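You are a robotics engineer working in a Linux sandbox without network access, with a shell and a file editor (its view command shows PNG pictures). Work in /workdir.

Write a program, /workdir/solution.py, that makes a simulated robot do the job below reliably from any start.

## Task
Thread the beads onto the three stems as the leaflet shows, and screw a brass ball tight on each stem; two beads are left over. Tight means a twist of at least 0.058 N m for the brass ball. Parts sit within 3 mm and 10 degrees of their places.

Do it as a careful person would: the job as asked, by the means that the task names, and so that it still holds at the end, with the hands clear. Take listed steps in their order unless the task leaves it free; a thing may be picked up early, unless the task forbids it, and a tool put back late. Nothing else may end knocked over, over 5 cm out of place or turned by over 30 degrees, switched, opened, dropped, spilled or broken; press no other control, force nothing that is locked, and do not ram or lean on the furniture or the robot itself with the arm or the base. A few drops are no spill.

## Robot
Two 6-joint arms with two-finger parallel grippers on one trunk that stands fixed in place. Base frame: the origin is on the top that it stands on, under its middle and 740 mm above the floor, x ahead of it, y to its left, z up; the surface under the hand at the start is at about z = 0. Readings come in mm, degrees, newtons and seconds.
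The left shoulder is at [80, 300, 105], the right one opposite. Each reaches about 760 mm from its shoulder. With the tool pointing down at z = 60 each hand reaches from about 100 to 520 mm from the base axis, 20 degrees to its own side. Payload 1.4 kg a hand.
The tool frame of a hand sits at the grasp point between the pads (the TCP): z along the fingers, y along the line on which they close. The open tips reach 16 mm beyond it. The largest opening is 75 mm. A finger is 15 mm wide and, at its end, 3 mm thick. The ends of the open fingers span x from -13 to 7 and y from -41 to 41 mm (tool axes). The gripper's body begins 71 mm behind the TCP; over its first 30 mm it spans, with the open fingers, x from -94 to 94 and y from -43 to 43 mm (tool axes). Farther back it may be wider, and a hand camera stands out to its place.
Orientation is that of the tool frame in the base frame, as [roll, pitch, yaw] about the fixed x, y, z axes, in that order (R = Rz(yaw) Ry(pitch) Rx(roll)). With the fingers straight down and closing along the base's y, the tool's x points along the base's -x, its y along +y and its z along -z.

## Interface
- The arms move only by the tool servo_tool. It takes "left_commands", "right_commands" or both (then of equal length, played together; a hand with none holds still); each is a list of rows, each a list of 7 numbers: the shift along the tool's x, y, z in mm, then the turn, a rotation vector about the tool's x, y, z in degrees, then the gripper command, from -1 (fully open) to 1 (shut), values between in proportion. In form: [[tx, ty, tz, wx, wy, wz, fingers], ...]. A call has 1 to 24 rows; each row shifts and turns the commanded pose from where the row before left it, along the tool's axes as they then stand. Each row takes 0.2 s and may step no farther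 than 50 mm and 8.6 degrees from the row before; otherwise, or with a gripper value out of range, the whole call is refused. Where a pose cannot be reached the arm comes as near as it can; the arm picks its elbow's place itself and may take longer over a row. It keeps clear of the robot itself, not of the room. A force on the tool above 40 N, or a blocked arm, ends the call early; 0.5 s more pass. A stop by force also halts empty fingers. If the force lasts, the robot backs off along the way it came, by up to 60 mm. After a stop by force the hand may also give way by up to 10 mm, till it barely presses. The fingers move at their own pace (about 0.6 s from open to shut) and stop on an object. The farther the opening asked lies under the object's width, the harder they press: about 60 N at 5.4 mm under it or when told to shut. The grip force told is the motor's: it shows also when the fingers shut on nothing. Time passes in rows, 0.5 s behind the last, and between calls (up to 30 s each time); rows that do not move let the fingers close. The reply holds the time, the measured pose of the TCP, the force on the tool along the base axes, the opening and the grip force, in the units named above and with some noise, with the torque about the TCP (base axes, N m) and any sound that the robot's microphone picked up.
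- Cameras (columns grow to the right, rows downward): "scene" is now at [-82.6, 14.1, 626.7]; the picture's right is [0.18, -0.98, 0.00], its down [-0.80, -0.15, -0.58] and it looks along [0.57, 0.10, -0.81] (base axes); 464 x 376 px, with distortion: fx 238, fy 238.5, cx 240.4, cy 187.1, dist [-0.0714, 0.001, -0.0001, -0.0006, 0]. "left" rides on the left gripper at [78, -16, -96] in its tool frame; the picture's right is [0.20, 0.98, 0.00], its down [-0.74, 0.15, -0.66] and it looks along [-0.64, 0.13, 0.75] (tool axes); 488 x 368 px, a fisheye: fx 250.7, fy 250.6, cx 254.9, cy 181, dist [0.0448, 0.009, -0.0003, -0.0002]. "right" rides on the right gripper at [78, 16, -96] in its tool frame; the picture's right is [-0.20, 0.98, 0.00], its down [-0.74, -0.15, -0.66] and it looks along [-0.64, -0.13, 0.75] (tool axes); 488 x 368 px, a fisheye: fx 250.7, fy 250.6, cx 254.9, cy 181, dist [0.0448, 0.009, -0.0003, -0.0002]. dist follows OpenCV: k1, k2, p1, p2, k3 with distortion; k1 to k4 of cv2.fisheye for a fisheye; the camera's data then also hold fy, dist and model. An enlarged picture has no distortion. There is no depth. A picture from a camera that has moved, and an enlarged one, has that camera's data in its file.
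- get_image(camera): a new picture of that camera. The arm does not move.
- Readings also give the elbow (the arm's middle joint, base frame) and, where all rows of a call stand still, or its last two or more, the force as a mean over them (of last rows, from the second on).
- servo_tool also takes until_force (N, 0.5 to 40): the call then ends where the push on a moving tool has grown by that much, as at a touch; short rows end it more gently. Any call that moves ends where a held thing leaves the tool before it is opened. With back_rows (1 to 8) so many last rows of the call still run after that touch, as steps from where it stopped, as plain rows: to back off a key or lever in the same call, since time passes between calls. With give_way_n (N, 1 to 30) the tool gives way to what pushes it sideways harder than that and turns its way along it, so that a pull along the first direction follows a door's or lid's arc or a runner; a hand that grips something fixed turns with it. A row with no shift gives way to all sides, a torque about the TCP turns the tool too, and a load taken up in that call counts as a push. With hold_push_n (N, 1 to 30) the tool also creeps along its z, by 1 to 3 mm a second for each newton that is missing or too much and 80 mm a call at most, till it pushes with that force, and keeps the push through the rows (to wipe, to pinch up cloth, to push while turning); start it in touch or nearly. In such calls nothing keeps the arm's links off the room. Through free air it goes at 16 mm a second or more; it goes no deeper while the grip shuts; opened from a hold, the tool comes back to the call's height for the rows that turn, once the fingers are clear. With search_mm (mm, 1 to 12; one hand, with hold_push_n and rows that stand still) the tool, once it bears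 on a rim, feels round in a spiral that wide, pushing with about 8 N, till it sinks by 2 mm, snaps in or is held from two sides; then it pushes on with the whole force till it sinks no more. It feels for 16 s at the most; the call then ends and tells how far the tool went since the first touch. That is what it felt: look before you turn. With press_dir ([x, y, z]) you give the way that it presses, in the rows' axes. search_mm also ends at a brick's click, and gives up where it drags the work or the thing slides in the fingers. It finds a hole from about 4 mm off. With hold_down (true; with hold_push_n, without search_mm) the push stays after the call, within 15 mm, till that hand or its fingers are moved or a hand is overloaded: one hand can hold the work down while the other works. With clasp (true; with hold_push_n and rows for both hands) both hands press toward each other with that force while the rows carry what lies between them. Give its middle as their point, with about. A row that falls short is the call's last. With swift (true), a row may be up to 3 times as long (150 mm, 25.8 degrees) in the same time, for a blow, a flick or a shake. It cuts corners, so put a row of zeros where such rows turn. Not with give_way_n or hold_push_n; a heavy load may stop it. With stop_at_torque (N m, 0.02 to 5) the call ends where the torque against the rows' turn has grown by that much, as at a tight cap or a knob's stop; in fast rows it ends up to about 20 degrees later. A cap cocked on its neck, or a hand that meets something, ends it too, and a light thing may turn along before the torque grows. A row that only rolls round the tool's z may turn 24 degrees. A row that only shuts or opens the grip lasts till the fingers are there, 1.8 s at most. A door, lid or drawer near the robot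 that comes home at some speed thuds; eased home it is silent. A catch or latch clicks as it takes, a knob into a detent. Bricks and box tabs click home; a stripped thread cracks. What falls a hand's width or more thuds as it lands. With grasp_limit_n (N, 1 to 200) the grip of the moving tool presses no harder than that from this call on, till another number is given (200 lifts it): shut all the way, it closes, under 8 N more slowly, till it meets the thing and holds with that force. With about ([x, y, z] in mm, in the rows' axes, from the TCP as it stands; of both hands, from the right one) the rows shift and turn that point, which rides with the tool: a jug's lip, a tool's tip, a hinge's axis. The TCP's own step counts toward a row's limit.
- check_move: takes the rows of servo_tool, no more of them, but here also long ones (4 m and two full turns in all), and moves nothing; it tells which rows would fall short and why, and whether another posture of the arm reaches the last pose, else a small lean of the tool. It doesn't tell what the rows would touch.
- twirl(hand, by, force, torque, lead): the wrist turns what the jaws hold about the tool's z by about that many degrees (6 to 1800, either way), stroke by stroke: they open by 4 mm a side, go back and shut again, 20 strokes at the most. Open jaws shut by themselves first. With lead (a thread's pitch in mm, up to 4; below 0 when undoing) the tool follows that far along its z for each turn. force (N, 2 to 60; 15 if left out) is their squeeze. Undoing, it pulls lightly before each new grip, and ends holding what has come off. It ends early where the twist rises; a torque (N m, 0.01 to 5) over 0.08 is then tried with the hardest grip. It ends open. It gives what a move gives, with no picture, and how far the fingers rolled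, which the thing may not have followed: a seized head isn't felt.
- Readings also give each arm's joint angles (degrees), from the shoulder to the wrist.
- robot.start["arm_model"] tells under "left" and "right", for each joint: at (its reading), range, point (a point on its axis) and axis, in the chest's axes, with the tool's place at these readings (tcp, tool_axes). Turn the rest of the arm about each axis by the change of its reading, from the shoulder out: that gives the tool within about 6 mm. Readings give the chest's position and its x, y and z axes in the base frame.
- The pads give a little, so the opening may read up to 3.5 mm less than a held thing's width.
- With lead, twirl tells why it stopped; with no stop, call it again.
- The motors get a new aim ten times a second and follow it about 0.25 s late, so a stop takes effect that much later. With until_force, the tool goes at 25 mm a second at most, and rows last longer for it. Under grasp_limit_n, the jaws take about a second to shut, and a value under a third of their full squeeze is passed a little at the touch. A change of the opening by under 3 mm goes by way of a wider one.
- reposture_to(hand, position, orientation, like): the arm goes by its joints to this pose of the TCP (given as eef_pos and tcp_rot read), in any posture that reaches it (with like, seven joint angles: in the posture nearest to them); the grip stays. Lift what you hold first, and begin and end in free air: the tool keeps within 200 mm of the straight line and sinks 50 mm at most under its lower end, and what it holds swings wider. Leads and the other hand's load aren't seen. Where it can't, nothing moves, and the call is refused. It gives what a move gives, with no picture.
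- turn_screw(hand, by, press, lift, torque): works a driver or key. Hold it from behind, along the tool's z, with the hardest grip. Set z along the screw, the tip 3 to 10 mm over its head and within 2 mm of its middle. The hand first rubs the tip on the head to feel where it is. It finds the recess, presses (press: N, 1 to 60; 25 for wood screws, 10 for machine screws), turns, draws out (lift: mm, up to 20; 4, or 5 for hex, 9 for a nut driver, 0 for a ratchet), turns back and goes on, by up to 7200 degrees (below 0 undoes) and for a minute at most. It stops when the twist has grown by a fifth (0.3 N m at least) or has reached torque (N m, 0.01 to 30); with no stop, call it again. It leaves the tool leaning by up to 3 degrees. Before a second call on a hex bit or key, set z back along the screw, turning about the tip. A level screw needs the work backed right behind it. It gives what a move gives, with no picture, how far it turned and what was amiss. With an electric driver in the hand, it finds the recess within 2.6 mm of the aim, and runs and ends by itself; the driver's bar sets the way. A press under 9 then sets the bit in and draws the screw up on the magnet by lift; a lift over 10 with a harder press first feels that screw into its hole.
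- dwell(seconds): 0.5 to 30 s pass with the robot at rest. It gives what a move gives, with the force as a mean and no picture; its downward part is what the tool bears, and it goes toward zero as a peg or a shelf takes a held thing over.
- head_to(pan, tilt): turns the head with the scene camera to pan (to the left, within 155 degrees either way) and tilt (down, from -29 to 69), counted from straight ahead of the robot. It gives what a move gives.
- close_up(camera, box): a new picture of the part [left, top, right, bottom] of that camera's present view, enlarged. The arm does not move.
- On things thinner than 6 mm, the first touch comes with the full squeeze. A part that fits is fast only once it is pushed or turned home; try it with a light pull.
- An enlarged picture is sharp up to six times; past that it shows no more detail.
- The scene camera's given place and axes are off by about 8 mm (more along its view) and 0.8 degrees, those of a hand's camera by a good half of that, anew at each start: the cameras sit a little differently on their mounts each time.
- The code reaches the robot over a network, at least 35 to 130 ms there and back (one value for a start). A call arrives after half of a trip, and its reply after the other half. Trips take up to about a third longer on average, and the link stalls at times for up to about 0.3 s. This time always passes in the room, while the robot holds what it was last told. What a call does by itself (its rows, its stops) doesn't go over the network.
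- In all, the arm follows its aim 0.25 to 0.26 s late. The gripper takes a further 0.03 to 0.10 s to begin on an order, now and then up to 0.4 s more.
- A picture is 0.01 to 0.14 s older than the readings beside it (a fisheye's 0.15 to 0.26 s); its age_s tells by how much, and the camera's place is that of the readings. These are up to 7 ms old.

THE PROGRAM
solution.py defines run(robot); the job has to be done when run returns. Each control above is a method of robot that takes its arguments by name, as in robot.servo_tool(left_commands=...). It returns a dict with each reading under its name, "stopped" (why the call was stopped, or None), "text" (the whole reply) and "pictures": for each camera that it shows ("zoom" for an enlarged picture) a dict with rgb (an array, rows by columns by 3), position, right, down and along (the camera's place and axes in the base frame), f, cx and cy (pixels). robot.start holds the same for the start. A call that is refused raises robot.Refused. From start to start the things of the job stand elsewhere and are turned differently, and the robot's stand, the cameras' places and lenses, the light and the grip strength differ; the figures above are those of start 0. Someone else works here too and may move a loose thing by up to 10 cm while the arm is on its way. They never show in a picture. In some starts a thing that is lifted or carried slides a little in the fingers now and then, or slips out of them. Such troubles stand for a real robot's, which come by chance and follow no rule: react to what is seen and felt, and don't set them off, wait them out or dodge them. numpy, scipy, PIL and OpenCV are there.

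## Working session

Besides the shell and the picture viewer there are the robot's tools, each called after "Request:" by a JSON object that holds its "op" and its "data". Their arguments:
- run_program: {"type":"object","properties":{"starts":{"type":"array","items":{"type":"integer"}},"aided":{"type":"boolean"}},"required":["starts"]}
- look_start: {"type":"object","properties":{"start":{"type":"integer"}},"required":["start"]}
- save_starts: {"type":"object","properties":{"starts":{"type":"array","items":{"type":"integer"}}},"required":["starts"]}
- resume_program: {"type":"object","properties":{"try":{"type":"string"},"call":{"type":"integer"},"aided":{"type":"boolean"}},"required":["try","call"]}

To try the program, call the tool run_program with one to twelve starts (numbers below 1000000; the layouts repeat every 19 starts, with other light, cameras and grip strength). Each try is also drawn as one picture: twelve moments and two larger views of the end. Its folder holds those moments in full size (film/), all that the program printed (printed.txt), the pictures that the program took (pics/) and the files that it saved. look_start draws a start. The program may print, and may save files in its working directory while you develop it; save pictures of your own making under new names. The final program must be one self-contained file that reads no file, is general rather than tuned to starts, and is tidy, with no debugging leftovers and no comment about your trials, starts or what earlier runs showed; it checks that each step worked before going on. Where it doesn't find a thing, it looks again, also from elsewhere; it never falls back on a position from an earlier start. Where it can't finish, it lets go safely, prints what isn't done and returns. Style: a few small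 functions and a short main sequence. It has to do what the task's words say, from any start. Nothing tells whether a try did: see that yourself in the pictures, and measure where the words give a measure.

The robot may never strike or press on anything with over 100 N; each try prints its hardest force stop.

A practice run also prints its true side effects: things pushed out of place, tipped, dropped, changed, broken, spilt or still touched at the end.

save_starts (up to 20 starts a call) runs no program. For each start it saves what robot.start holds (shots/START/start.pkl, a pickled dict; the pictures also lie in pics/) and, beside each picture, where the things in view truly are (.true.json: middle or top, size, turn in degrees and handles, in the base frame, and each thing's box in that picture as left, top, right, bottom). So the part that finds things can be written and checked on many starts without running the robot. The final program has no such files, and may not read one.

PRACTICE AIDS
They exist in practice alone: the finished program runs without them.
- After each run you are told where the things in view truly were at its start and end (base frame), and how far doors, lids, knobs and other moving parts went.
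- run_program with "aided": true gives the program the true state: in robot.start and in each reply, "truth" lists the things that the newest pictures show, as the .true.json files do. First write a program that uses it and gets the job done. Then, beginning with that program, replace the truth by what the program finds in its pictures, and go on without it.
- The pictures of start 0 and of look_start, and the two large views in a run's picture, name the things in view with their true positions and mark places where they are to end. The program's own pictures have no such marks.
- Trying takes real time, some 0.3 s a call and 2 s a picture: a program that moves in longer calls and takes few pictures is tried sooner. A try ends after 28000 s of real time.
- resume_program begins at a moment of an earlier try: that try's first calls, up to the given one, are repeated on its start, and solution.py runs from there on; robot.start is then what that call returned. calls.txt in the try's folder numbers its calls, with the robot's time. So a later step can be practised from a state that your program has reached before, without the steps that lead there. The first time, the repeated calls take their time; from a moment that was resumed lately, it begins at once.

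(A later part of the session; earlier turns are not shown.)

```bash
cd /workdir; cat src/d_see.py src/e_things.py src/f_survey.py
```

```text
# ---------------------------------------------------------------- what the cameras look for

STEM_TIPS = np.array([[0, 56, 133.5], [0, 0, 146], [0, -56, 116.5]])  # left, middle, right; in the base's frame
BOARD_TOP, BASE_TOP = 12, 36
SLAB = rounded(grid((-35.1, 35.1), (-87.6, 87.6), (BOARD_TOP + 2.4, BASE_TOP - 2.4)), 2.4)
RODS = [lathe([(1.9, BASE_TOP), (1.9, z - 1.5), (0.6, z)], 16) + [x, y, 0] for x, y, z in STEM_TIPS]


def fingertips(width):
    """The last 26 mm of both fingers, in the tool's frame."""
    corners = [(7, 0.2, 16), (7, 3.1, 16), (-4.2, 0.2, 16), (-4.2, 3.8, 16), (7, 0.2, 0), (-19.3, 0.2, 0),
               (7, 0.7, -10), (7, 7.8, -10), (-28.8, 0.7, -10), (-28.8, 8.5, -10)]
    return [(np.array(corners) + width / 2 * Y) * [1, side, 1] for side in (-1, 1)]


def finger_roots(width):
    corners = np.vstack([grid((9, -32), (-2, 9), [-7]), grid((9, -95), (-2, 30), [-70])])
    return [(corners + width / 2 * Y) * [1, side, 1] for side in (-1, 1)]


def close_up(robot, camera, lens, points):
    """An enlarged picture of points that are given in the camera's frame."""
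    pixels = project(lens, points)
    size = lens["rgb"].shape[1::-1]
    low, high = np.clip(pixels.min(0), 0, np.subtract(size, 30)), np.clip(pixels.max(0), 30, size)
    return robot.close_up(camera=camera, box=[int(v) for v in (*low, *high)])["pictures"]["zoom"]


def hand_picture(arm, points, margin):
    """An enlarged picture of points in the room."""
    return close_up(arm.robot, arm.side, arm.lens, apply(inv(arm.camera()), rounded(points, margin)))


def finger_mask(arm, picture, tips=True):
    solids = finger_roots(arm.width) + (fingertips(arm.width) if tips else [])
    return cv2.dilate(cover(picture, [apply(inv(arm.mount()), s) for s in solids]), np.ones((7, 7)))


def calibrate_mount(arm):
    """Learn how the hand's camera sits on the gripper from the fingertips' outlines."""
    picture = hand_picture(arm, apply(arm.tool(), grid([0], (-arm.width / 2, arm.width / 2), [8])), 14)

    def place(errors, masks):
        poses = [inv(arm.mount(errors))] * 2
        return (poses, [cover(picture, [apply(poses[0], s) for s in finger_roots(arm.width)])] * 2) if masks else poses
    errors, spread, found = track(picture, [(s, darker) for s in fingertips(arm.width)], place, arm.errors, arm.spread, (70, 25, 8, 3, 2))
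    show(picture, "mount", found, errors[15:])  #DEV
    if found.min() > 0.5:
        spread[MOUNT_SHIFT, MOUNT_SHIFT] += 0.4 ** 2 * np.eye(3)
        arm.errors, arm.spread = errors, spread
    return found.min() > 0.5


def calibrate_on_base(arm, base, reaches=(20, 8, 3, 2), hiding=()):
    """Learn the errors of the arm's readings from the outline of the base and its stems."""
    picture = hand_picture(arm, apply(base, np.vstack([SLAB[::84], STEM_TIPS])), 10 + reaches[0] / 2)
    hidden = finger_mask(arm, picture) | cover(picture, [apply(inv(arm.camera()), points) for points in hiding])
    errors, spread = arm.errors.copy(), arm.spread + np.diag(ERROR_DRIFT ** 2)
    errors[PLAY] = spread[PLAY] = spread[:, PLAY] = 0
    spread[PLAY, PLAY] = np.diag(ERROR_SIGMAS[PLAY] ** 2)

    def place(errors, masks):
        poses = [inv(arm.camera(errors)) @ base] * 4
        return (poses, [hidden] * 4) if masks else poses
    errors, spread, found = track(picture, [(SLAB, darker)] + [(rod, differs) for rod in RODS], place, errors, spread, reaches)
    show(picture, "base", found, arm.tool(errors=errors)[:3, 3] - arm.tool()[:3, 3])  #DEV
    fits = found[0] > (0.45 if (found[1:] > 0.6).any() else 0.7) and not (found[1:] < 0.25).any()
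    if fits:
        arm.errors, arm.spread = errors, spread
    return fits
SHOWN = []  #DEV
def show(picture, tag, *values):  #DEV
    import os; os.makedirs("fits", exist_ok=True); im = picture["rgb"][..., ::-1].copy()  #DEV
    for u, g in zip(*DEBUG): cv2.circle(im, tuple(np.round(u * 16).astype(int)), 12, (0, 255, 0) if g else (0, 0, 255), -1, cv2.LINE_AA, 4)  #DEV
    DEBUG.clear(); SHOWN.append(tag); cv2.imwrite(f"fits/{len(SHOWN):03d}_{tag.replace(' ', '_')}.jpg", im); print("   fit", len(SHOWN), tag, *values)  #DEV


# ---------------------------------------------------------------- beads and balls

def bulge(radius, height, face, n=11):
    """Profile of a bead whose side is an ellipse's arc that ends in two flat faces of radius face."""
    reach = np.degrees(np.arccos(face / radius))
    return arc(radius, height / 2 / np.sin(np.radians(reach)), -reach, reach, n)


FACES = {"disc": 9.05, "round": 5.85, "barrel": 6.25, "double-cone": 5.55}  # radii of the flat ends
SOLIDS = {  # convex solids about the point to grip, z along the hole
    "disc": [lathe(bulge(12.5, 11, FACES["disc"]))],
    "round": [lathe(bulge(10.5, 17.6, FACES["round"], 15))],
    "barrel": [lathe(bulge(8, 25, FACES["barrel"], 7))],
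    "double-cone": [lathe([(FACES["double-cone"], -9.5), (11, -2.6), (11, 2.6), (FACES["double-cone"], 9.5)])],
    "cube": [rounded(grid(*[(-6.8, 6.8)] * 3), 1.2)],
    "ball": [lathe(arc(9.2, 9.2, n=19)), lathe([(7, -16.3), (7, -9.1)])],
}
POINTS = {shape: np.vstack(solids) for shape, solids in SOLIDS.items()}
BOTTOM, TOP = ({shape: side * (side * points[:, 2]).max() for shape, points in POINTS.items()} for side in (-1, 1))
WIDTHS = {shape: 2 * points[:, 0].max() for shape, points in POINTS.items()}
THREADED = {"disc": 12, "round": 14, "barrel": 16, "double-cone": 14, "cube": 14, "ball": 4}  # mm of stem inside a part when it is let go
RINGS = {shape: [] if shape == "ball" else [(lathe([(2.6, top - 1)]), darker), (lathe([(3.6, top)]), differs)]
         + ([(lathe([(FACES[shape], top)]), differs)] if shape in FACES else []) for shape, top in TOP.items()}
BALL = ("brass", "ball")
STACKS = [  # the leaflet's beads for the left, middle and right stem, from the bottom up
    [("orange", "disc"), ("teal", "round"), ("yellow", "barrel"), ("white", "round"), ("red", "double-cone")],
    [("blue", "barrel"), ("white", "cube"), ("red", "round"), ("teal", "barrel"), ("yellow", "double-cone")],
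    [("teal", "disc"), ("blue", "cube"), ("yellow", "round"), ("white", "disc"), ("orange", "round")],
]
KIT = sum(STACKS, []) + [BALL] * 3 + [("teal", "double-cone"), ("red", "barrel")]


def kinds_like(colour):
    """The parts that a patch of this colour may be; brass mirrors yellow or orange."""
    return [kind for kind in KIT if kind[0] == colour or kind == BALL and colour in ("yellow", "orange")]


class Thing:
    def __init__(self, kind, pose, score=0):
        self.kind, self.shape, self.pose, self.score = kind, kind[1], pose, score

    @property
    def centre(self):
        return self.pose[:3, 3]

    def extent(self, way):
        return (POINTS[self.shape] @ self.pose[:3, :3].T @ way).max()


def resting_turns(shape):
    """Orientations in which a thing may lie, the upright ones first."""
    if shape == "cube":
        return np.array([turn(yaw * UP) @ turn(90 * side) for side in (0 * X, X, Y) for yaw in range(0, 90, 6)])
    tilts = (83,) if shape == "ball" else range(15, 91, 15)
    return np.array([np.eye(3)] + [turn(yaw * UP) @ turn(tilt * Y) for tilt in tilts for yaw in np.arange(0, 360, 12 / np.sin(np.radians(tilt)))])


RESTING = {shape: resting_turns(shape) for shape in SOLIDS}


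def colour_masks(picture, scale):
    """For each colour, the pixels that show it; scale is in pixels a mm."""
    red, green, blue = np.moveaxis(log_colours(picture, max(0.7, 0.2 * scale)), -1, 0)
    u, v = red - green, blue - green
    around = cv2.medianBlur(np.ascontiguousarray(picture["rgb"][..., 2]), min(int(55 * scale), 254) | 1)
    warm = u > 0.42 - 0.1 * np.minimum(v + 0.5, 0)
    return {"blue": v > 0.28, "teal": (u < -0.2) & (v <= 0.28), "red": warm & (v > -0.45 * u), "orange": warm & (v <= -0.45 * u),
            "yellow": ~warm & (v < -0.6), "white": (blue > np.log(around + 12.0) + 0.2) & (np.hypot(u, v + 0.05) < 0.27)}


def patches(mask, scale):
    """Middles of the bead-sized patches in a mask."""
    mask = cv2.morphologyEx(np.uint8(mask), cv2.MORPH_CLOSE, np.ones((int(1.5 * scale) | 1,) * 2))
    cv2.drawContours(mask, cv2.findContours(mask, cv2.RETR_EXTERNAL, cv2.CHAIN_APPROX_NONE)[0], -1, 1, -1)
    depth = cv2.distanceTransform(np.pad(mask, 1), cv2.DIST_L2, 5)[1:-1, 1:-1]
    while depth.max() > 4 * scale:
        middle = np.array(np.unravel_index(depth.argmax(), depth.shape)[::-1], float)
        cv2.circle(depth, middle.astype(int), int(depth.max() + 9 * scale), 0, -1)
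        yield middle


def ray(picture, pixels):
    """Directions, in the camera's frame and of unit depth, of an enlarged picture's pixels."""
    pixels = np.asarray(pixels, float)
    return np.concatenate([(pixels - [picture["cx"], picture["cy"]]) / picture["f"], np.ones_like(pixels[..., :1])], -1)


def on_plane(picture, camera, pixels, height):
    ways = ray(picture, pixels) @ camera[:3, :3].T
    return camera[:3, 3] + ways * (height - camera[2, 3]) / ways[..., 2:]


def features(shape, pose):
    """The outlines that a thing shows in this pose in the camera's frame: its silhouette and the rings of its near face."""
    facing = -pose[:3, 2] @ unit(pose[:3, 3])
    rings = [(ring * [1, 1, np.sign(facing)], step) for ring, step in RINGS[shape] if abs(facing) > 0.2]
    return [(solid, differs) for solid in SOLIDS[shape]] + rings


def masks_for(picture, shape, pose, hidden, count):
    """What hides each outline; the ball's collar also lies behind its sphere."""
    return [hidden, hidden | cover(picture, [apply(pose, SOLIDS[shape][0])])] if shape == "ball" else [hidden] * count


def edge_maps(picture, blur):
    """For each of twelve directions, how clear an edge lies across it at each pixel, from 0 to 1."""
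    slopes = np.stack(np.gradient(log_colours(picture, blur), axis=(1, 0)), -1)
    strength = np.moveaxis(norm(slopes @ np.float32(arc(1, 1, 0, 165, 12).T), axis=2), -1, 0) * blur
    shading = np.array([cv2.GaussianBlur(s, (0, 0), 3 * blur) for s in strength])
    strength = np.maximum(strength - np.maximum(np.roll(strength, 6, axis=0), shading), 0)
    return strength / (strength + 0.015)


def slide(picture, maps, hidden, shape, pose, reach):
    """Slide a thing's outlines over the edge maps; returns the best pose and its score in mm of edge."""
    scale = picture["f"] / pose[2, 3]
    solids = features(shape, pose)
    lines = [outline(picture, points, pose, mask, scale / (1 + (step is darker))) for (points, step), mask in zip(solids, masks_for(picture, shape, pose, hidden, len(solids)))]
    pixels, normals = (np.vstack([line[k] for line in lines]) for k in (1, 2))
    direction = np.round(np.degrees(np.arctan2(normals[:, 1], normals[:, 0])) / 15).astype(int) % 12
    scores = (maps[(direction, *np.round(pixels).astype(int).T[::-1])] - 0.15).sum(0)
    best = np.array(np.unravel_index(scores.argmax(), scores.shape)[::-1]) - reach
    return shifted(pose, [*best / scale, 0]), scores.max()


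def refine(picture, hidden, shape, pose):
    """Fit a thing's pose in the camera's frame to the picture's edges."""
    solids = features(shape, pose)
    view = swing(UP, pose[:3, 3])

    def place(state, masks):
        now = frame(pose[:3, 3] + view @ state[:3], turn(state[3:]) @ pose[:3, :3])
        return ([now] * len(solids), masks_for(picture, shape, now, hidden, len(solids))) if masks else [now] * len(solids)
    return place(track(picture, solids, place, np.zeros(6), np.diag([2., 2, 6, 10, 10, 10]) ** 2, (4, 3, 2), 4)[0], False)[0]


def recognise(picture, camera, hidden, centre, turns, ranges=(1,)):
    """What the thing near centre may be, likeliest first; turns holds each kind's orientations, the expected one first."""
    centre = apply(inv(camera), centre)
    scale = picture["f"] / centre[2]
    reach = int(5 * scale)
    maps = np.pad(edge_maps(picture, max(0.7, 0.2 * scale)), [(0, 0), (reach, reach), (reach, reach)])
    maps = np.lib.stride_tricks.sliding_window_view(maps, (2 * reach + 1,) * 2, axis=(1, 2))
    things = []
    for kind, rotations in turns.items():
        tried = [slide(picture, maps, hidden, kind[1], frame(centre * r, camera[:3, :3].T @ t), reach) for t in rotations for r in ranges]
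        fits = []
        for pose, _ in sorted(tried, key=lambda t: -t[1])[:2] + [max(tried[:len(ranges)], key=lambda t: t[1])]:
            pose = refine(picture, hidden, kind[1], pose)
            score = slide(picture, maps[..., reach:reach + 1, reach:reach + 1], hidden, kind[1], pose, 0)[1]
            fits.append(Thing(kind, camera @ pose, score + 4 * (abs((camera @ pose)[:3, 2] @ rotations[0, :, 2]) > 0.98)))
        things.append(max(fits, key=lambda thing: thing.score))
    return sorted(things, key=lambda thing: -thing.score)


# ---------------------------------------------------------------- the table as a whole

BASE_HALF, BOARD_HALF, BOARD_MIDDLE = np.array([37.5, 90]), np.array([130, 290]), 35 * X  # in the base's frame
PEGS = np.vstack([grid((-60, -7, 46), (-245, -190, -135, 135, 190, 245), [0]), grid([99], (-135, 135), [0])])
LEAFLET_LEAN = 28
FAINT, CLEAR = 12, 20  # scores that a thing must reach in the scene camera's and in a hand camera's picture
PLAN_SCALE, PLAN_HEIGHT, PLAN_CORNER, PLAN_SIZE = 2, 18, np.array([590, 540]), (2160, 1080)


def plan_view(pictures, camera):
    """Enlarged pictures from one camera pose, joined as if that camera looked straight down; also what they miss."""
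    cy, cx = PLAN_SCALE * (PLAN_CORNER - camera[:2, 3])
    plan = {"position": camera[:3, 3], "right": -Y, "down": -X, "along": -UP, "cx": cx, "cy": cy,
            "f": PLAN_SCALE * (camera[2, 3] - PLAN_HEIGHT), "rgb": np.zeros((*PLAN_SIZE[::-1], 3), np.uint8)}
    ways = ray(plan, np.moveaxis(np.indices(PLAN_SIZE[::-1])[::-1], 0, -1)) @ (inv(camera) @ camera_pose(plan))[:3, :3].T
    missed = np.ones(PLAN_SIZE[::-1], np.uint8)
    for picture in pictures:
        pixels = project(picture, 1000 * ways)
        inside = ((pixels > 0) & (pixels < np.array(picture["rgb"].shape[1::-1]) - 1)).all(-1) & (missed > 0)
        plan["rgb"][inside], missed[inside] = sample(picture["rgb"], pixels)[inside], 0
    return plan, missed


def dark_block(plan):
    """The middle of the darkest patch of the base's size in the plan."""
    light = cv2.blur(log_colours(plan).mean(-1), (PLAN_SCALE * 180, PLAN_SCALE * 85))
    return min(grid(range(200, 440, 3), range(-250, 250, 3), [0]), key=lambda at: light[tuple(np.int32(PLAN_SCALE * (PLAN_CORNER - at[:2])))])


def fit_base(picture, camera, middle, hidden):
    """The base's pose, and the camera's pose corrected so that the base stands level on the table; None if it isn't there."""
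    def base(state):
        return frame(middle * [1, 1, 0] + state[:3], turn(state[3:]))

    def place(state, masks):
        poses = [inv(camera) @ base(state)] * 4
        return (poses, [hidden] * 4) if masks else poses
    solids = [(SLAB, darker)] + [(rod, differs) for rod in RODS]
    state, _, found = track(picture, solids, place, np.zeros(6), np.diag([10, 10, 7, 0.8, 0.8, 8]) ** 2, (50, 20, 8, 3, 2))
    show(picture, "scene base", found, state)  #DEV
    level = base(state * [1, 1, 0, 0, 0, 1])
    return (level, level @ inv(base(state)) @ camera) if found[0] > 0.6 else None


def leaflet_foot(plan, base):
    """The frame at the middle of the leaflet's lower edge, x pointing behind it."""
    places = on_plane(plan, camera_pose(plan), np.moveaxis(np.indices(PLAN_SIZE[::-1])[::-1], 0, -1), 0)
    local, colours = apply(inv(base), places), log_colours(plan)
    neutral = (colours[..., 2] - colours[..., 0] > -0.25) & (local[..., 0] > 180) & (np.abs(local[..., 1]) < 330) & plan["rgb"].any(-1)
    neutral = cv2.morphologyEx(np.uint8(neutral), cv2.MORPH_OPEN, np.ones((3, 40 * PLAN_SCALE)))
    columns = np.flatnonzero(neutral.any(0))
    if len(columns) < 200 * PLAN_SCALE:
        return base @ frame(200 * X)
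    edge = places[len(neutral) - 1 - neutral[::-1, columns].argmax(0), columns]
    dx, dy, x, y = cv2.fitLine(np.float32(edge[:, :2]), cv2.DIST_L1, 0, 0.01, 0.01).ravel()
    edge = edge[np.abs((edge - [x, y, 0]) @ [dy, -dx, 0]) < 4]
    return frame(edge.mean(0) * [1, 1, 0], turn(np.degrees(np.arctan(-dx / dy)) * UP))


def cropped(picture, mask, middle, half):
    left, top = np.maximum(np.int32(middle) - half, 0)
    part = np.s_[top:top + 2 * half, left:left + 2 * half]
    return {**picture, "rgb": picture["rgb"][part], "cx": picture["cx"] - left, "cy": picture["cy"] - top}, mask[part]


def prism(pose, half=(0, 0), radius=0, top=0):
    return inv(pose), np.array(half), radius, top


OWN_BODY = [prism(frame(), radius=55, top=700)] + [prism(frame([60, y, 0]), *size) for y in (-300, 300) for size in (((0, 0), 22, 150), ((36, 100), 3, 8))]


class Table:
    """What stands where: the base and its stacks, the board, the leaflet and the loose things."""

    def __init__(self, base, leaflet, eye=None):
        self.base, self.board, self.leaflet, self.eye = base, base, leaflet, eye
        self.stacks = [[], [], []]
        self.sightings = []  # for each loose thing, what it may be, likeliest first

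    def surface(self, place):
        """The height of what a thing at this place stands on."""
        if (np.abs(apply(inv(self.base), place)[:2]) < BASE_HALF).all():
            return BASE_TOP
        return BOARD_TOP * (np.abs(apply(inv(self.board), place)[:2] - BOARD_MIDDLE[:2]) < BOARD_HALF).all()

    def tip(self, stem):
        return apply(self.base, STEM_TIPS[stem])

    def stack_top(self, stem):
        return BASE_TOP + sum(TOP[thing.shape] - BOTTOM[thing.shape] for thing in self.stacks[stem])

    def next_place(self, stem, shape):
        """Where the next part for a stem belongs, in the base's frame."""
        return frame([*STEM_TIPS[stem, :2], self.stack_top(stem) - BOTTOM[shape]])

    def threaded(self):
        return [apply(self.base @ thing.pose, POINTS[thing.shape]) for stack in self.stacks for thing in stack]

    def clearance(self, points, but=None):
        """How far points lie from the nearest obstacle, up to 25 mm; but is a loose thing or a stem's number to leave out."""
        prisms = [*OWN_BODY, prism(self.board @ frame(BOARD_MIDDLE), BOARD_HALF, 0.5, BOARD_TOP), prism(self.base, BASE_HALF, 3, BASE_TOP),
                  prism(self.leaflet @ frame(rotation=turn(LEAFLET_LEAN * Y)) @ frame(100 * X), (100, 225), 4, 320)]
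        prisms += [prism(self.board @ frame(place), radius=4, top=BOARD_TOP + 9) for place in PEGS]
        prisms += [prism(self.base @ frame(STEM_TIPS[stem] * [1, 1, 0]), radius=15, top=max(STEM_TIPS[stem, 2], self.stack_top(stem)) + 2)
                   for stem in range(3) if stem != but]
        prisms += [prism(frame(s[0].centre), radius=15, top=s[0].extent(UP) + 2) for s in self.sightings if but not in s]
        room = np.minimum(points[..., 2], 25)
        x, y, z = np.moveaxis(points, -1, 0).copy()
        for inverse, half, radius, top in prisms:
            near = np.abs(inverse[1, 0] * x + inverse[1, 1] * y + inverse[1, 3]) < half[1] + radius + 25
            near &= inverse[2, 0] * x + inverse[2, 1] * y + inverse[2, 2] * z + inverse[2, 3] < top + 25
            local = apply(inverse, points[near])
            beside = np.abs(local[:, :2]) - half
            beside = norm(np.maximum(beside, 0), axis=1) + np.minimum(beside.max(1), 0) - radius
            room[near] = np.minimum(room[near], np.maximum(beside, local[:, 2] - top))
        return room

    def note_things(self, plan, hidden):
        """Replace what is known of the loose things by what a plan shows, wherever it shows the table."""
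        camera = camera_pose(plan)
        leaflet = apply(self.leaflet, grid((0, 300), (-240, 240), [0]))
        plate = apply(self.base, grid([-38], (-30, 30), (16, 32)))
        hidden = hidden | cover(plan, [apply(inv(camera), points) for points in (leaflet, plate, *self.threaded())])
        unclear = cv2.dilate(hidden, np.ones((12 * PLAN_SCALE,) * 2))
        self.sightings = [s for s in self.sightings if sample(unclear, project(plan, apply(inv(camera), [[s[0].centre]]))).any()]
        for colour, mask in colour_masks(plan, PLAN_SCALE).items():
            for middle in patches(mask & (hidden == 0), PLAN_SCALE):
                centre = on_plane(plan, camera, middle, self.surface(on_plane(plan, camera, middle, PLAN_HEIGHT)) + 10)
                picture, mask = cropped(plan, hidden, middle, 35 * PLAN_SCALE)
                things = recognise(picture, camera, mask, centre, {kind: RESTING[kind[1]] for kind in kinds_like(colour)})
                for thing in things:
                    self.settle(thing, camera[:3, 3])
                self.add(things)

    def settle(self, thing, eye):
        """Move a thing along its line of sight until it rests on something."""
        if abs(thing.pose[2, 2]) > 0.985:
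            thing.pose = frame(thing.centre, swing(thing.pose[:3, 2], UP) @ thing.pose[:3, :3] if thing.shape == "cube" else np.eye(3))
        for height in (BASE_TOP, BOARD_TOP, 0):
            way = thing.centre - eye
            thing.pose = frame(eye + way * (height + thing.extent(-UP) - eye[2]) / way[2], thing.pose[:3, :3])
            if self.surface(thing.centre) >= height:
                return

    def loose(self, kind):
        """The loose things of a kind, by the likeliest match of all sightings to the parts that are left."""
        left = KIT.copy()
        for thing in sum(self.stacks, []):
            left.remove(thing.kind)
        options = [[next((t for t in s if t.kind == k), None) for s in self.sightings] for k in left]
        scores = np.array([[thing.score if thing else 0 for thing in row] for row in options])
        return [options[i][j] for i, j in zip(*linear_sum_assignment(-scores)) if left[i] == kind and scores[i, j] > FAINT]

    def forget(self, thing):
        self.sightings = [s for s in self.sightings if thing not in s]

    def add(self, things):
        """Note a sighting; of two at one place the clearer one stays."""
        rivals = [s for s in self.sightings if norm((s[0].centre - things[0].centre)[:2]) < 13]
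        if things[0].score > max([FAINT] + [s[0].score for s in rivals]):
            self.sightings = [s for s in self.sightings if s not in rivals] + [things]
```

```bash
cd /workdir; cat src/g_plan.py src/h_move.py src/i_look.py
```

```text
# ---------------------------------------------------------------- planning

PAD_MIDDLE = np.array([0, 0, 9.0])  # in the tool's frame
PAD_POINTS = grid(np.arange(-7.5, 9, 1.5), [0], np.arange(9, 18, 1.3))
PAD_MARGINS = (PAD_POINTS @ [[-1, 0, 0.73], [0, 0, 0], [0, -1, -0.73]] + [7, 16, 14.7]).min(1)  # to the pad's nearest edge
LEANS, YAWS = np.arange(-40, 41, 5), np.arange(-180, 180, 10)
SQUEEZE, GAP = 15, 8  # N of grip; mm between a stem's tip and the part that waits above it
STROKE = 100  # degrees by which the hand turns a ball between two grips
Way = namedtuple("Way", "cost arm tool width")


def hand_points(width):
    """Points on the hand in the tool's frame, and the room that each should keep."""
    fingers = [(x, side * (width / 2 + y), z) for z in (16, 11, 5, -2, -10, -20, -32, -45, -58) for side in (-1, 1)
               for x in np.linspace(7, z - 20.2, int((27 - z) / 14) + 2) for y in (0, np.interp(z, (-70, -10, 16), (30, 8.5, 3.5)))]
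    points = np.vstack([fingers, grid(np.linspace(-94, 94, 11), np.linspace(-43, 43, 5), (-71, -101)), grid((-20, 20), (-64, 64), (-71, -85)),
                        lathe([(32, z) for z in range(-110, -240, -25)], 8) - 44 * X])
    return points, np.interp(points[:, 2], (-30, 16), (6, 1.2))


def room_for(table, tools, width, but=None):
    """By how many mm the hand clears the obstacles at these tool poses, beyond the room that it should keep."""
    points, room = hand_points(width)
    return (table.clearance(apply(tools, points), but) - room).min(-1)


def reach_cost(arm, *poses):
    """A cost that grows as any of these tool poses brings a joint near its limit."""
    q, margin = arm.joints_for(poses[0])
    for pose in poses[1:]:
        margin = np.minimum(margin, arm.joints_for(pose, q)[1])
    return np.where(margin > 3, 12 / np.maximum(margin, 3) + (arm.reach(poses[0]) / 350) ** 2, np.inf)


def approach(tools):
    """Tool poses from which the hand looks at a thing and comes down on it."""
    return frame(tools[..., :3, 3] - 15 * tools[..., :3, 2] + 35 * UP, tools[..., :3, :3])


def grasp_turns(thing):
    """Tool orientations whose fingers close across a thing's hole."""
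    axes = thing.pose[:3, :3]
    lead = axes[:, 0] if abs(axes[2, 2]) > 0.99 else axes[:, 2]
    turns = leaning(*grid(YAWS + np.degrees(np.arctan2(lead[1], lead[0])), LEANS).T)
    along = np.abs(turns[:, :, 1] @ axes)
    across = along[:, 2] < (0.55 if thing.shape in ("round", "ball") else 0.15)
    return turns[across & ((along.max(1) > 0.99) | (thing.shape != "cube"))]


def grasp_for(arm, table, thing, rotation):
    """The best place of the pads and opening of the fingers for taking a thing in this orientation."""
    usable = PAD_MARGINS > (-1.6 if thing.shape == "cube" else 2.3)
    tools = frame(thing.centre - PAD_POINTS[usable] @ rotation.T, rotation)
    costs = 0.15 * (7 - PAD_MARGINS[usable]) ** 2
    for spare, penalty in ((14, 0), (6, 4)):
        width = WIDTHS[thing.shape] + spare
        room = np.minimum(room_for(table, tools, width, thing), room_for(table, tools, WIDTHS[thing.shape], thing))
        best = np.argmin(costs + 1e3 * (room < 0))
        if min(room[best], room_for(table, approach(tools[best]), width, thing)) >= 0:
            return Way(costs[best] + penalty, arm, tools[best], width)


def upright(shape, grip):
    """The tool's pose about a thing that it holds (grip: the thing in the tool's frame), the thing standing on end."""
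    if shape != "ball" and grip[2, 2] > 0:
        grip = grip @ frame(rotation=turn(180 * X))
    tool = inv(grip)
    heading = np.degrees(np.arctan2(-tool[0, 1], tool[1, 1]))
    return frame(rotation=turn(((heading + 45) % 90 - 45 - heading if shape == "cube" else -heading) * UP)) @ tool


def lean_of(tool):
    return np.degrees(np.arctan2(-tool[2, 0], -tool[2, 2]))


def over_stem(arm, table, shape, grip, stem):
    """Tool poses, one for each yaw, that stand a held part on a stem's tip, and a cost for each."""
    tools = frame(table.tip(stem) - BOTTOM[shape] * UP, table.base[:3, :3] @ turn(YAWS[:, None] * UP)) @ upright(shape, grip)
    lowest = shifted(tools, -THREADED[shape] * UP)
    room = room_for(table, lowest, WIDTHS[shape] + 12, stem)
    costs = reach_cost(arm, lowest, shifted(tools, 40 * UP)) + np.where(room > 3, 3 / (1 + np.abs(room)), np.inf)
    endwise = np.abs(tools[:, :3, 1] @ table.base[:3, 0])  # the camera sees the base best from its long side
    return tools, costs + 3 * endwise ** 4 + 3 * (shape == "cube") * (YAWS % 90 != 0)


def free_spot(arm, table, near):
    """A level place with nothing around it where the arm can lean its hand either way."""
    spots = np.array([(x, y, table.surface([x, y, 0])) for x in range(130, 440, 15) for y in range(-390, 391, 15)], float)
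    rings = spots[:, None] + lathe([(radius, 3) for radius in (8, 16, 24, 32)], 16)
    free = (table.clearance(rings) > 2.4).all(1) & (table.clearance(rings - 6 * UP) < 0).all(1)
    crowding = -table.clearance(spots[:, None] + lathe([(60, 25), (90, 40), (120, 40)], 16)).mean(1)
    return spots[np.argmin(np.abs(norm((spots - arm.points[0])[:, :2], axis=1) - 240) + 0.1 * norm(spots - near, axis=1) + 20 * crowding + 1e4 * ~free)]


def on_spot(arm, table, shape, grip, spot, lying=None):
    """Tool poses that set a held part down, and a cost for each: on end, or nearly so, or else as it was lying, its foot toward the arm."""
    if lying is None:
        tilt = 0.6 * np.degrees(np.arctan(FACES.get(shape, 7) / -BOTTOM[shape]))
        poses, costs = frame(rotation=turn(np.outer((0, -tilt, tilt), Y))) @ upright(shape, grip), np.array([0, 2, 2])
    else:
        poses, costs = frame(rotation=lying[None]) @ inv(grip), 0
    heights = 1 - apply(poses @ grip, POINTS[shape])[..., 2].min(1)
    tools = frame(spot + heights[:, None] * UP, turn(YAWS[:, None] * UP)[:, None]) @ poses
    if lying is not None:
        outward = (tools @ grip)[..., :3, 2] @ unit((spot - arm.points[0]) * [1, 1, 0])
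        costs = 30 * (1 - (outward if shape == "ball" else np.abs(outward)))
    costs = np.where(room_for(table, tools, WIDTHS[shape] + 10) > 0, costs + reach_cost(arm, tools, approach(tools)), np.inf)
    return tools.reshape(-1, 4, 4), costs.ravel()


def ways(arms, table, thing, placings, leans):
    """The ways to take a thing for which placings(arm, grip) offers a pose, roughly the best first."""
    turns = grasp_turns(thing)
    tools = frame(thing.centre - turns @ PAD_MIDDLE, turns)
    lean = np.array([lean_of(upright(thing.shape, inv(tool) @ thing.pose)) for tool in tools])
    costs = np.where((lean >= leans[0]) & (lean <= leans[1]), np.abs(lean - 24) / 12 + 6 * np.abs(turns[:, :, 1] @ thing.pose[:3, 2]), np.inf)
    options = [option for arm in arms for option in zip(costs + reach_cost(arm, tools, approach(tools))
               + norm(rotvec(turns @ arm.tool()[:3, :3].T), axis=1) / 200, itertools.repeat(arm), turns) if option[0] < np.inf]
    known, found = {}, []
    for cost, arm, rotation in sorted(options, key=lambda option: option[0]):
        key = arm, *np.round(thing.pose[:3, 2] @ rotation * 15)
        way = known.get(key, 0) < np.inf and grasp_for(arm, table, thing, rotation)
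        if way and key not in known:
            known[key] = placings(arm, inv(way.tool) @ thing.pose)[1].min()
        if way and known[key] < np.inf:
            found.append(way._replace(cost=way.cost + cost + known[key]))
        if len(found) == 25:
            yield from sorted(found, key=lambda way: way.cost)
            found = []
    yield from sorted(found, key=lambda way: way.cost)


def plans(arms, table, thing, stem):
    """Ways to take a thing, each with its placings: those that lead to its stem first, then those that only lay it better."""
    yield from ((way, None) for way in ways(arms, table, thing, lambda arm, grip: over_stem(arm, table, thing.shape, grip, stem), (8, 46)))
    spots = {arm: free_spot(arm, table, thing.centre) for arm in arms}
    for lying in (None, thing.pose[:3, :3]):
        def aside(arm, grip):
            return on_spot(arm, table, thing.shape, grip, spots[arm], lying)
        yield from ((way, aside) for way in ways(arms, table, thing, aside, (-90, 90)))


def route(arm, table, goal):
    """Joint waypoints to goal, over the lowest raised poses that keep the hand and what it holds clear."""
    points = np.vstack([hand_points(arm.width)[0], PAD_MIDDLE + lathe(arc(16, 16, n=5), 8)])

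    def raised(q, height):
        tool = arm.tool(q)
        return np.clip(arm.joints_for(shifted(tool, max(height - tool[2, 3], 0) * UP), q)[0], *(arm.limits + [3, -3]).T)

    def room(a, b):
        return table.clearance(apply(arm.tool(np.linspace(a, b, 40)), points)).min()
    options = []
    for height in (0, 80, 120, 160, 190, 220, 260, 300):
        first, second = raised(arm.q, height), raised(goal, height)
        options.append((min(room(first, second), 14) + min(room(arm.q, first), 0) + min(room(second, goal), 0), [first, second, goal]))
        if options[-1][0] >= 14:
            break
    return max(options, key=lambda option: round(option[0]))[1]


# ---------------------------------------------------------------- moves

SHOULDER = np.eye(6)[1]


class Setback(Exception):
    """A step that didn't work."""


def move(arm, waypoints, pace=40, rest=6):
    stopped = arm.follow(waypoints, pace, rest)
    if stopped:
        raise Setback(stopped)
    if norm((arm.forward(arm.q) - arm.forward(waypoints[-1]))[:3, 3]) > (12 if rest else 35):
        arm.aim_here()
        raise Setback("the arm fell short of its aim")


def travel(arm, table, tool):
    """Go to a tool pose, around the obstacles."""
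    goal, margin = arm.joints_for(tool)
    if margin < 0:
        raise Setback("a pose is out of reach")
    way = route(arm, table, goal)
    for before, q, after in zip([arm.q, *way], way, way[1:]):
        if min(norm(q - before), norm(after - q)) > 1:
            move(arm, [q], rest=0)
    move(arm, [goal])


def straight(arm, tool, pace=12):
    """Go to a tool pose along a straight line."""
    start = arm.tool()
    shares = np.linspace(0, 1, int(norm((tool - start)[:3, 3]) / pace) + 2)[1:, None]
    poses = frame(start[:3, 3] + shares * (tool - start)[:3, 3], turn(shares * rotvec(tool[:3, :3] @ start[:3, :3].T)) @ start[:3, :3])
    q, margins = arm.joints_for(poses, arm.q)
    if margins.min() < -20:
        raise Setback("a pose is out of reach")
    move(arm, np.clip(q, *arm.limits.T), pace + 1)


def nudge(arm, point, goal, tolerance):
    """Bring a point of the tool to goal, mostly by the wrist, which moves most finely; returns whether it got there."""
    ease = np.array([0.02, 0.01, 0.03, 1, 1, 0])
    for _ in range(5):
        miss = (goal - apply(arm.tool(), point)) / tolerance
        print("   nudge", miss * tolerance)  #DEV
        if norm(miss) < 1:
            return True
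        slopes = jacobian(lambda q: apply(arm.tool(q), point) / tolerance, arm.q)
        stopped = arm.creep(ease * (slopes.T @ np.linalg.solve(slopes * ease @ slopes.T + 0.02 * np.eye(3), miss)))
        if stopped:
            raise Setback(stopped)
    return norm((goal - apply(arm.tool(), point)) / tolerance) < 2


def lower(arm, point, height):
    """Lower a point of the tool by the shoulder alone, which keeps it in line, until it is there or something bears it."""
    def step():
        return (height - apply(arm.tool(), point)[2]) / arm.slopes(arm.q)[2, 1] * SHOULDER
    stopped = arm.follow([arm.q + step()], pace=4, rest=3)
    for _ in range(2):
        print("   lowered", apply(arm.tool(), point)[2] - height, (arm.aim - arm.q - arm.lead(arm.q, 1))[1])  #DEV
        if not stopped and step()[1] > 0.2 and (arm.aim - arm.q - arm.lead(arm.q, 1))[1] < 0.8:
            stopped = arm.creep(step())
    if stopped:
        raise Setback(stopped)


def park(arm, table):
    """Stand aside, out of the other arm's way and of the scene camera's view."""
    side = np.sign(arm.points[0, 1])
    tool = frame([195, 534 * side, 220], leaning(60 * side, 20))
    if norm((arm.tool() - tool)[:3, 3]) > 30:
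        travel(arm, table, tool)


def shut_on(arm, shape):
    """Close the fingers gently and check that a thing of this shape's width is between them."""
    arm.set_width(0, grasp_limit_n=SQUEEZE)
    print("   shut", shape, arm.width, arm.reply[arm.side + "_grip_force"])  #DEV
    if not -4.5 < arm.width - WIDTHS[shape] < 2:
        raise Setback(f"the fingers didn't close on the {shape}")


# ---------------------------------------------------------------- looks

def survey(arms, table=None):
    """Find the base, the leaflet and the loose things with the scene camera; returns the table as it is now."""
    robot = arms[0].robot
    for arm in arms:
        park(arm, table or Table(frame(300 * X), frame(500 * X)))
    lens = robot.get_image(camera="scene")["pictures"]["scene"]
    eye = table.eye if table else camera_pose(lens)

    def zoom(middle, half):
        return close_up(robot, "scene", lens, apply(inv(eye), middle + grid((-1, 1), (-1, 1), (-1, 1)) * half))
    tiles = [zoom(middle, (125, 185, 0)) for middle in grid((190, 400), (330, 0, -330), [10])]
    middle = dark_block(plan_view(tiles, eye)[0])
    picture = zoom(middle + 60 * UP, (65, 125, 65))
    found = fit_base(picture, eye, middle, np.zeros(picture["rgb"].shape[:2], np.uint8))
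    if not found:
        raise Setback("the base is not to be seen")
    plan, missed = plan_view(tiles, found[1])
    table = table or Table(found[0], leaflet_foot(plan, found[0]))
    table.base, table.eye = found
    table.note_things(plan, missed | cover(plan, [apply(inv(camera_pose(plan)), limb) for arm in arms for limb in arm.limbs()]))
    print("survey", table.base[:3, 3], rotvec(table.base[:3, :3]), len(table.sightings), [(s[0].kind, s[0].centre.round(), round(s[0].score), round(angle(s[0].pose[:3, 2], UP))) for s in table.sightings])  #DEV
    import os; os.makedirs("fits", exist_ok=True); SHOWN.append("plan"); cv2.imwrite(f"fits/{len(SHOWN):03d}_plan.jpg", plan["rgb"][..., ::-1])  #DEV
    return table


def calibrate(arm, table):
    """Learn how the arm's readings err, from its own fingertips and from the base seen from several sides."""
    side = np.sign(arm.points[0, 1])
    travel(arm, table, frame([300, 300 * side, 220], leaning(0, 40)))
    mounts = views = 0
    for width in (70, 50, 60, 40):
        if mounts < 2:
            arm.set_width(width)
            mounts += calibrate_mount(arm)
    for yaw, distance, height, lean in ((50, 120, 200, 25), (75, 170, 130, 35), (20, 100, 210, 20), (45, 20, 200, 25), (35, 140, 190, 30), (60, 90, 200, 25)):
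        tool = frame(table.base[:3, 3] + turn(-side * yaw * UP) @ [-distance, 0, height], leaning(-side * yaw, lean))
        if views < 4 and arm.joints_for(tool)[1] > 3:
            travel(arm, table, tool)
            views += calibrate_on_base(arm, table.base, (20, 8, 3, 2) if views else (70, 25, 8, 3, 2), table.threaded())
    print("calibrated", arm.side, mounts, views, arm.errors)  #DEV
    if not mounts or views < 3:
        raise Setback(f"the {arm.side} hand's camera doesn't make out its fingers and the base")


def sight_base(arm, table):
    """Check that the base is where it was, and correct the arm's errors by it."""
    hiding = table.threaded() + ([apply(arm.tool() @ arm.held.pose, 1.15 * POINTS[arm.held.shape])] if arm.held else [])
    if not any(calibrate_on_base(arm, table.base, reaches, hiding) for reaches in ((16, 8, 3, 2), (6, 3, 2), (30, 12, 6, 3, 2))):
        raise Setback("the base is not where it was")


def look_at(arm, table, thing):
    """Renew a thing's sighting from close by; returns it and how far above its resting place the hand sees it."""
    picture, camera = hand_picture(arm, [thing.centre], 35), arm.camera()
    scale, hidden = picture["f"] / apply(inv(camera), thing.centre)[2], finger_mask(arm, picture)
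    colours = ("yellow", "orange") if thing.kind == BALL else thing.kind[:1]
    seen = [(on_plane(picture, camera, middle, thing.centre[2]), colour) for colour in colours
            for middle in patches(colour_masks(picture, scale)[colour] & (hidden == 0), scale)]
    centre, colour = min(seen, key=lambda s: norm(s[0] - thing.centre), default=(thing.centre, colours[0]))
    if norm(centre - thing.centre) > 20:
        centre = thing.centre
    things = recognise(picture, camera, hidden, centre, {kind: RESTING[kind[1]] for kind in kinds_like(colour)}, (0.95, 1, 1.05))
    sketch(picture, camera, things[0], "look", len(seen), things[0].centre - thing.centre, [(t.kind, round(t.score)) for t in things])  #DEV
    things[0] = CHECK(arm, things[0], "look")  #DEV
    table.forget(thing)
    if things[0].score < CLEAR:
        raise Setback(f"the {' '.join(thing.kind)} is no longer where it was")
    rise = things[0].centre[2]
    for other in things:
        table.settle(other, other.centre + 1e4 * UP)
    table.add(things)
    return things, np.clip(rise - things[0].centre[2], -6, 6)


def look_in_hand(arm):
    """Measure anew how the held part lies in the tool's frame."""
    held = arm.held
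    picture, camera = hand_picture(arm, [apply(arm.tool(), held.centre)], 24), arm.mount()
    near = int(camera[1, 3] > 0)
    hidden = cv2.dilate(cover(picture, [apply(inv(camera), solids(arm.width)[near]) for solids in (fingertips, finger_roots)]), np.ones((7, 7)))
    turns = turn(np.outer((0, -12, 12, -25, 25, -40, 40), Y)) @ held.pose[:3, :3]
    thing = recognise(picture, camera, hidden, held.centre * [1, 0, 1], {held.kind: turns}, (0.96, 1, 1.04))[0]
    thing = CHECK(arm, thing, "hand")  #DEV
    sketch(picture, camera, thing, "in hand", round(thing.score), thing.centre, "moved", thing.centre - held.centre, round(angle(thing.pose[:3, 2], held.pose[:3, 2]), 1))  #DEV
    if thing.score < CLEAR:
        raise Setback(f"the {' '.join(held.kind)} is not to be seen between the fingers")
    arm.held = thing


def on_stem(arm, table, kind, place):
    """The part that the hand's camera sees at a place on a stem (in the base's frame), or None."""
    centre = apply(table.base, place[:3, 3])
    picture, camera = hand_picture(arm, [centre], 24), arm.camera()
    turns = table.base[:3, :3] @ RESTING[kind[1]][:15 if kind[1] == "cube" else 1]
    thing = recognise(picture, camera, finger_mask(arm, picture), centre, {kind: turns})[0]
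    sketch(picture, camera, thing, "on stem", round(thing.score), thing.centre - centre)  #DEV
    return thing if thing.score > CLEAR and norm(thing.centre - centre) < 8 else None
def sketch(picture, camera, thing, tag, *values):  #DEV
    pose = inv(camera) @ thing.pose; none = np.zeros(picture["rgb"].shape[:2], np.uint8)  #DEV
    pixels = np.vstack([outline(picture, points, pose, none, 6)[1] for points, _ in features(thing.shape, pose)])  #DEV
    DEBUG[:] = [pixels, np.ones(len(pixels))]; show(picture, tag, *values)  #DEV
def CHECK(arm, thing, what): return thing  #DEV
```

```bash
cd /workdir; cat src/j_job.py dev/state.py dev/m1.py devlog.py sb.py
```

```text
# ---------------------------------------------------------------- the job

def can_reach(arm, table, tool):
    """Whether the arm can come down to a tool pose without meeting the robot itself."""
    above, down = arm.joints_for(np.array([approach(tool), tool]))[0]
    return arm.can_follow([*route(arm, table, above), down])


def choose(takers, arms, table, thing, stem):
    """The best plan for a thing that one of the takers can carry out, with the other arm parked."""
    for way, aside in plans(takers, table, thing, stem):
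        park(arms[way.arm is arms[0]], table)
        if can_reach(way.arm, table, way.tool):
            return way, aside
    raise Setback(f"there is no way to take the {' '.join(thing.kind)}")


def go_to_part(arms, table, kind, stem):
    """Bring a hand above a loose part of this kind, seen from there; returns the part and the plan for it."""
    seen, rise, looker = [], 0, None
    for _ in range(8):
        things = table.loose(kind)
        if not things:
            raise Setback(f"no {' '.join(kind)} is to be seen")
        thing = max(things, key=lambda thing: thing in seen)
        way, aside = choose([looker] if thing in seen else arms, arms, table, thing, stem)
        print("  plan", thing.centre, round(angle(thing.pose[:3, 2], UP)), way.arm.side, round(way.cost, 1), np.round([np.degrees(np.arctan2(-way.tool[0, 1], way.tool[1, 1])), lean_of(way.tool)]), apply(inv(way.tool), thing.centre), way.width, bool(aside))  #DEV
        looker = way.arm
        step = inv(looker.tool()) @ approach(way.tool)
        if thing in seen and norm(step[:3, 3]) < 20 and norm(rotvec(step[:3, :3])) < 25:
            return thing, way, aside, rise
        looker.set_width(WIDTHS[thing.shape] + 14)
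        travel(looker, table, approach(way.tool))
        seen, rise = look_at(looker, table, thing)
    raise Setback(f"the {' '.join(kind)} doesn't come into clear view")


def come_down(arm, tool, point, tolerance):
    """Go down to a tool pose near the table, the last millimetres slowly."""
    straight(arm, shifted(tool, 5 * UP))
    nudge(arm, point, apply(tool, point) + 5 * UP, np.array([tolerance, tolerance, 4]))
    nudge(arm, point, apply(tool, point), np.array([tolerance, tolerance, 1]))


def grasp(table, thing, way, rise):
    """Take a thing and lift it clear."""
    arm, tool = way.arm, shifted(way.tool, rise * UP)
    if abs(arm.width - way.width) > 2:
        arm.set_width(way.width)
    if norm((arm.tool() - approach(tool))[:3, 3]) > 6:
        straight(arm, approach(tool), 20)
    come_down(arm, tool, apply(inv(way.tool), thing.centre), 1.6)
    arm.held = Thing(thing.kind, inv(arm.tool()) @ shifted(thing.pose, rise * UP))
    table.forget(thing)
    shut_on(arm, thing.shape)
    straight(arm, approach(tool))
    look_in_hand(arm)


def let_go(arm, spare):
    arm.set_width(WIDTHS[arm.held.shape] + spare)
    arm.held = None


def set_down(arm, table, aside):
    """Put the held part on the table in a pose from which it can be taken better."""
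    held = arm.held
    tools, costs = aside(arm, held.pose)
    for tool in tools[np.argsort(costs)[:np.isfinite(costs).sum()]]:
        if can_reach(arm, table, tool):
            travel(arm, table, approach(tool))
            come_down(arm, tool, held.centre, 5)
            let_go(arm, 10)
            straight(arm, approach(tool))
            return table.add([Thing(held.kind, tool @ held.pose, CLEAR)])
    raise Setback(f"there is no way to set the {' '.join(held.kind)} down")


def mouth(arm):
    """The lower end of the held part's hole, in the tool's frame."""
    return apply(arm.held.pose, BOTTOM[arm.held.shape] * np.sign((arm.tool() @ arm.held.pose)[2, 2]) * UP)


def line_up(arm, table, stem):
    """Bring the held part's hole just above a stem's tip, so that the shoulder's arc leads onto it."""
    tip, name = table.tip(stem), " ".join(arm.held.kind)
    for gap in (STEM_TIPS[:, 2].max() + 20 - tip[2], GAP, GAP, GAP):
        tools, costs = over_stem(arm, table, arm.held.shape, arm.held.pose, stem)
        if costs.min() == np.inf:
            raise Setback(f"the {name} lies askew in the fingers")
        turning = norm(rotvec(tools[:, :3, :3] @ arm.tool()[:3, :3].T), axis=1)
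        tool = shifted(tools[np.argmin(costs + turning / (400 if gap > GAP else 20))], gap * UP)
        print("  hover", gap, np.round([np.degrees(np.arctan2(-tool[0, 1], tool[1, 1])), lean_of(tool)]))  #DEV
        travel(arm, table, tool) if gap > GAP else straight(arm, tool)
        sight_base(arm, table)
        if gap > GAP:
            continue
        look_in_hand(arm)
        point = mouth(arm)
        at, arc_way = apply(arm.tool(), point), jacobian(lambda q: apply(arm.tool(q), point), arm.q)[:, 1]
        goal = tip - 1.5 * UP + arc_way * (at[2] - tip[2] + 1.5) / arc_way[2]
        print("   tilt", round(angle((arm.tool() @ arm.held.pose)[:3, 2], UP), 1), "gap", round(at[2] - tip[2], 1))  #DEV
        if abs((arm.tool() @ arm.held.pose)[2, 2]) > 0.995 and norm(goal - at) < 6 and nudge(arm, point, goal, np.array([0.6, 0.6, 20])):
            return
    raise Setback(f"the {name} can't be lined up with its stem")


def thread(arm, table, stem):
    """Lower the held part over a stem."""
    tip, depth = table.tip(stem), THREADED[arm.held.shape]
    for _ in range(3):
        line_up(arm, table, stem)
        lower(arm, mouth(arm), tip[2] - depth)
        look_in_hand(arm)
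        miss = apply(arm.tool(), mouth(arm)) - tip
        print("   threaded", miss, round(angle((arm.tool() @ arm.held.pose)[:3, 2], UP), 1))  #DEV
        if norm(miss[:2]) < 4 and miss[2] < -0.65 * depth and abs((arm.tool() @ arm.held.pose)[2, 2]) > 0.96:
            return
        straight(arm, shifted(arm.tool(), (GAP + 8 - miss[2]) * UP), 6)
    raise Setback(f"the {' '.join(arm.held.kind)} doesn't go onto its stem")


def fetch(arms, table, kind, stem):
    """Take a part so that it can go onto a stem, by way of the table if it lies badly; returns the arm that holds it."""
    for _ in range(4):
        thing, way, aside, rise = go_to_part(arms, table, kind, stem)
        grasp(table, thing, way, rise)
        if not aside:
            return way.arm
        set_down(way.arm, table, aside)
    raise Setback(f"the {' '.join(kind)} won't stand on end")


def put_on_stem(arms, table, kind, stem):
    arm = fetch(arms, table, kind, stem)
    thread(arm, table, stem)
    if kind == BALL: return arm  #DEV
    let_go(arm, 12)
    straight(arm, shifted(arm.tool(), 35 * UP))
    place = table.next_place(stem, kind[1])
    thing = on_stem(arm, table, kind, place)
    if not thing:
        raise Setback(f"the {' '.join(kind)} is not on its stem")
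    table.stacks[stem].append(Thing(kind, frame(place[:3, 3], (inv(table.base) @ thing.pose)[:3, :3])))


def recover(arms, table):
    """Lift the hands clear, see how things stand, and put down what is still held."""
    for arm in arms:
        if arm.held and arm.width < WIDTHS[arm.held.shape] - 6:
            let_go(arm, 14)
        if arm.tool()[2, 3] < 170:
            straight(arm, shifted(arm.tool(), 30 * UP))
    survey(arms, table)
    for arm in arms:
        if arm.held:
            spot, shape = free_spot(arm, table, table.base[:3, 3]), arm.held.shape
            set_down(arm, table, lambda arm, grip: on_spot(arm, table, shape, grip, spot))


def start(robot):
    arms = [Arm(robot, side) for side in ("left", "right")]
    robot.head_to(pan=0, tilt=58)
    table = survey(arms)
    for arm in arms:
        calibrate(arm, table)
        park(arm, table)
    return arms, table
import pickle,base64
def dump_state(arms,table,tag,**extra):
    d=dict(n=REC.n,arms=[{**{k:getattr(a,k) for k in ('errors','spread','aim','grip','q','width')},'held':a.held and (a.held.kind,a.held.pose)} for a in arms],
        table={k:getattr(table,k) for k in ('base','board','leaflet','eye')},stacks=[[(t.kind,t.pose) for t in s] for s in table.stacks],
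        sightings=[[(t.kind,t.pose,t.score) for t in s] for s in table.sightings],**extra)
    import os;os.makedirs('states',exist_ok=True);pickle.dump(d,open(f'states/{tag}.pkl','wb'));print('STATE',tag,'call',REC.n)
W={};USE_TRUTH=False
def true_place(kind,near):
    tb=W['table'];b=W['base0'][:3,3];B=np.array([min((315,265),key=lambda x:abs(x-b[0])),min((55,5,-45,-95,-145),key=lambda y:abs(y-b[1])),0.])
    T=[apply(W['base0'],np.array(t['centre'])-B+3.5*UP*(kind==BALL)) for t in REC.truth if t['name'].startswith(' '.join(kind))]
    T=[t for t in T if norm(t-near)<20]
    return T[0] if T else None
def CHECK(arm,thing,what):
    W.setdefault('base0',W['table'].base)
    F=arm.tool() if what=='hand' else np.eye(4);at=apply(F,thing.centre);t=true_place(thing.kind,at);way=unit(at-arm.camera()[:3,3])
    pickle.dump(dict(what=what,n=REC.n,side=arm.side,kind=thing.kind,pose=thing.pose,score=thing.score,truth=t,tool=arm.tool(),errors=arm.errors,width=arm.width,prior=arm.held and arm.held.pose,shown=len(SHOWN)),open('looks.pkl','ab'))
    if t is None: return thing
    d=(t-at)@way;print('   TRUE',what,thing.kind,'depth',round(d,1),'across',t-at-d*way)
    if USE_TRUTH and what=='hand' and at[2]>110: thing.pose=shifted(thing.pose,F[:3,:3].T@way*d)
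    return thing
USE_TRUTH=True
def run(robot):
    arms,table=start(robot);fails=0;W['table']=table
    for n,(stem,kind) in enumerate([(s,k) for s in range(3) for k in STACKS[s]]+[(2,BALL)]):
        for attempt in range(3):
            print('STEP',n,kind,stem,'t',max(arms[0].reply['time'],arms[1].reply['time']));dump_state(arms,table,f'{n}_{attempt}')
            try:
                if attempt: recover(arms,table)
                r=put_on_stem(arms,table,kind,stem);break
            except Setback as why:
                print('SETBACK',why);_b.print(n,'setback',str(why)[:70]);fails+=1
        else: return
        if fails>7: return
    dump_state(arms,table,'ball')
# ---- practice-only recording wrapper ----
import builtins as _b, pickle as _pk, time as _t, traceback as _tb
_out=None
def print(*a,**k):
    global _out
    if _out is None: _out=open('log.txt','w')
    _b.print(*a,**k,file=_out);_out.flush()
class _Rec:
    def __init__(s,r):
        s._r=r;s.start=r.start;s.Refused=r.Refused;s.n=0;s.f=open('calls.pkl','wb');s._put('start',{},r.start)
    def _put(s,name,k,r):
        d={a:b for a,b in r.items() if a!='pictures'}
        d['pictures']={c:{a:b for a,b in p.items() if a!='rgb'} for c,p in r.get('pictures',{}).items()}
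        _pk.dump((s.n,name,k,d),s.f);s.f.flush()
    def __getattr__(s,name):
        f=getattr(s._r,name)
        def g(**k):
            r=f(**k);s.n+=1;s.truth=r.get('truth',[]);s._put(name,k,r);return r
        return g
_run=run
def run(robot):
    global REC
    t=_t.time();REC=_Rec(robot)
    try: _run(REC)
    except Exception: print(_tb.format_exc());_b.print(_tb.format_exc()[-600:])
    _b.print('real s',round(_t.time()-t),_t.strftime('%H:%M:%S'))
import sys,glob
n=int(sys.argv[2]) if len(sys.argv)>2 else 6
for f in sorted(glob.glob(f'runs/{sys.argv[1]}*/log.txt')):
    L=[l.rstrip()[:170] for l in open(f) if not l.startswith(('STATE','survey')) and 'check_move' not in l];last=-1
    print('=====',f.split('/')[1],[l for l in L if l.startswith('STEP')][-1:])
    for i,l in enumerate(L):
        if l.startswith(('SETBACK','Traceback')):
            print('\n'.join(L[max(last+1,i-n):i+1+(12 if l[0]=='T' else 0)]));print();last=i
```

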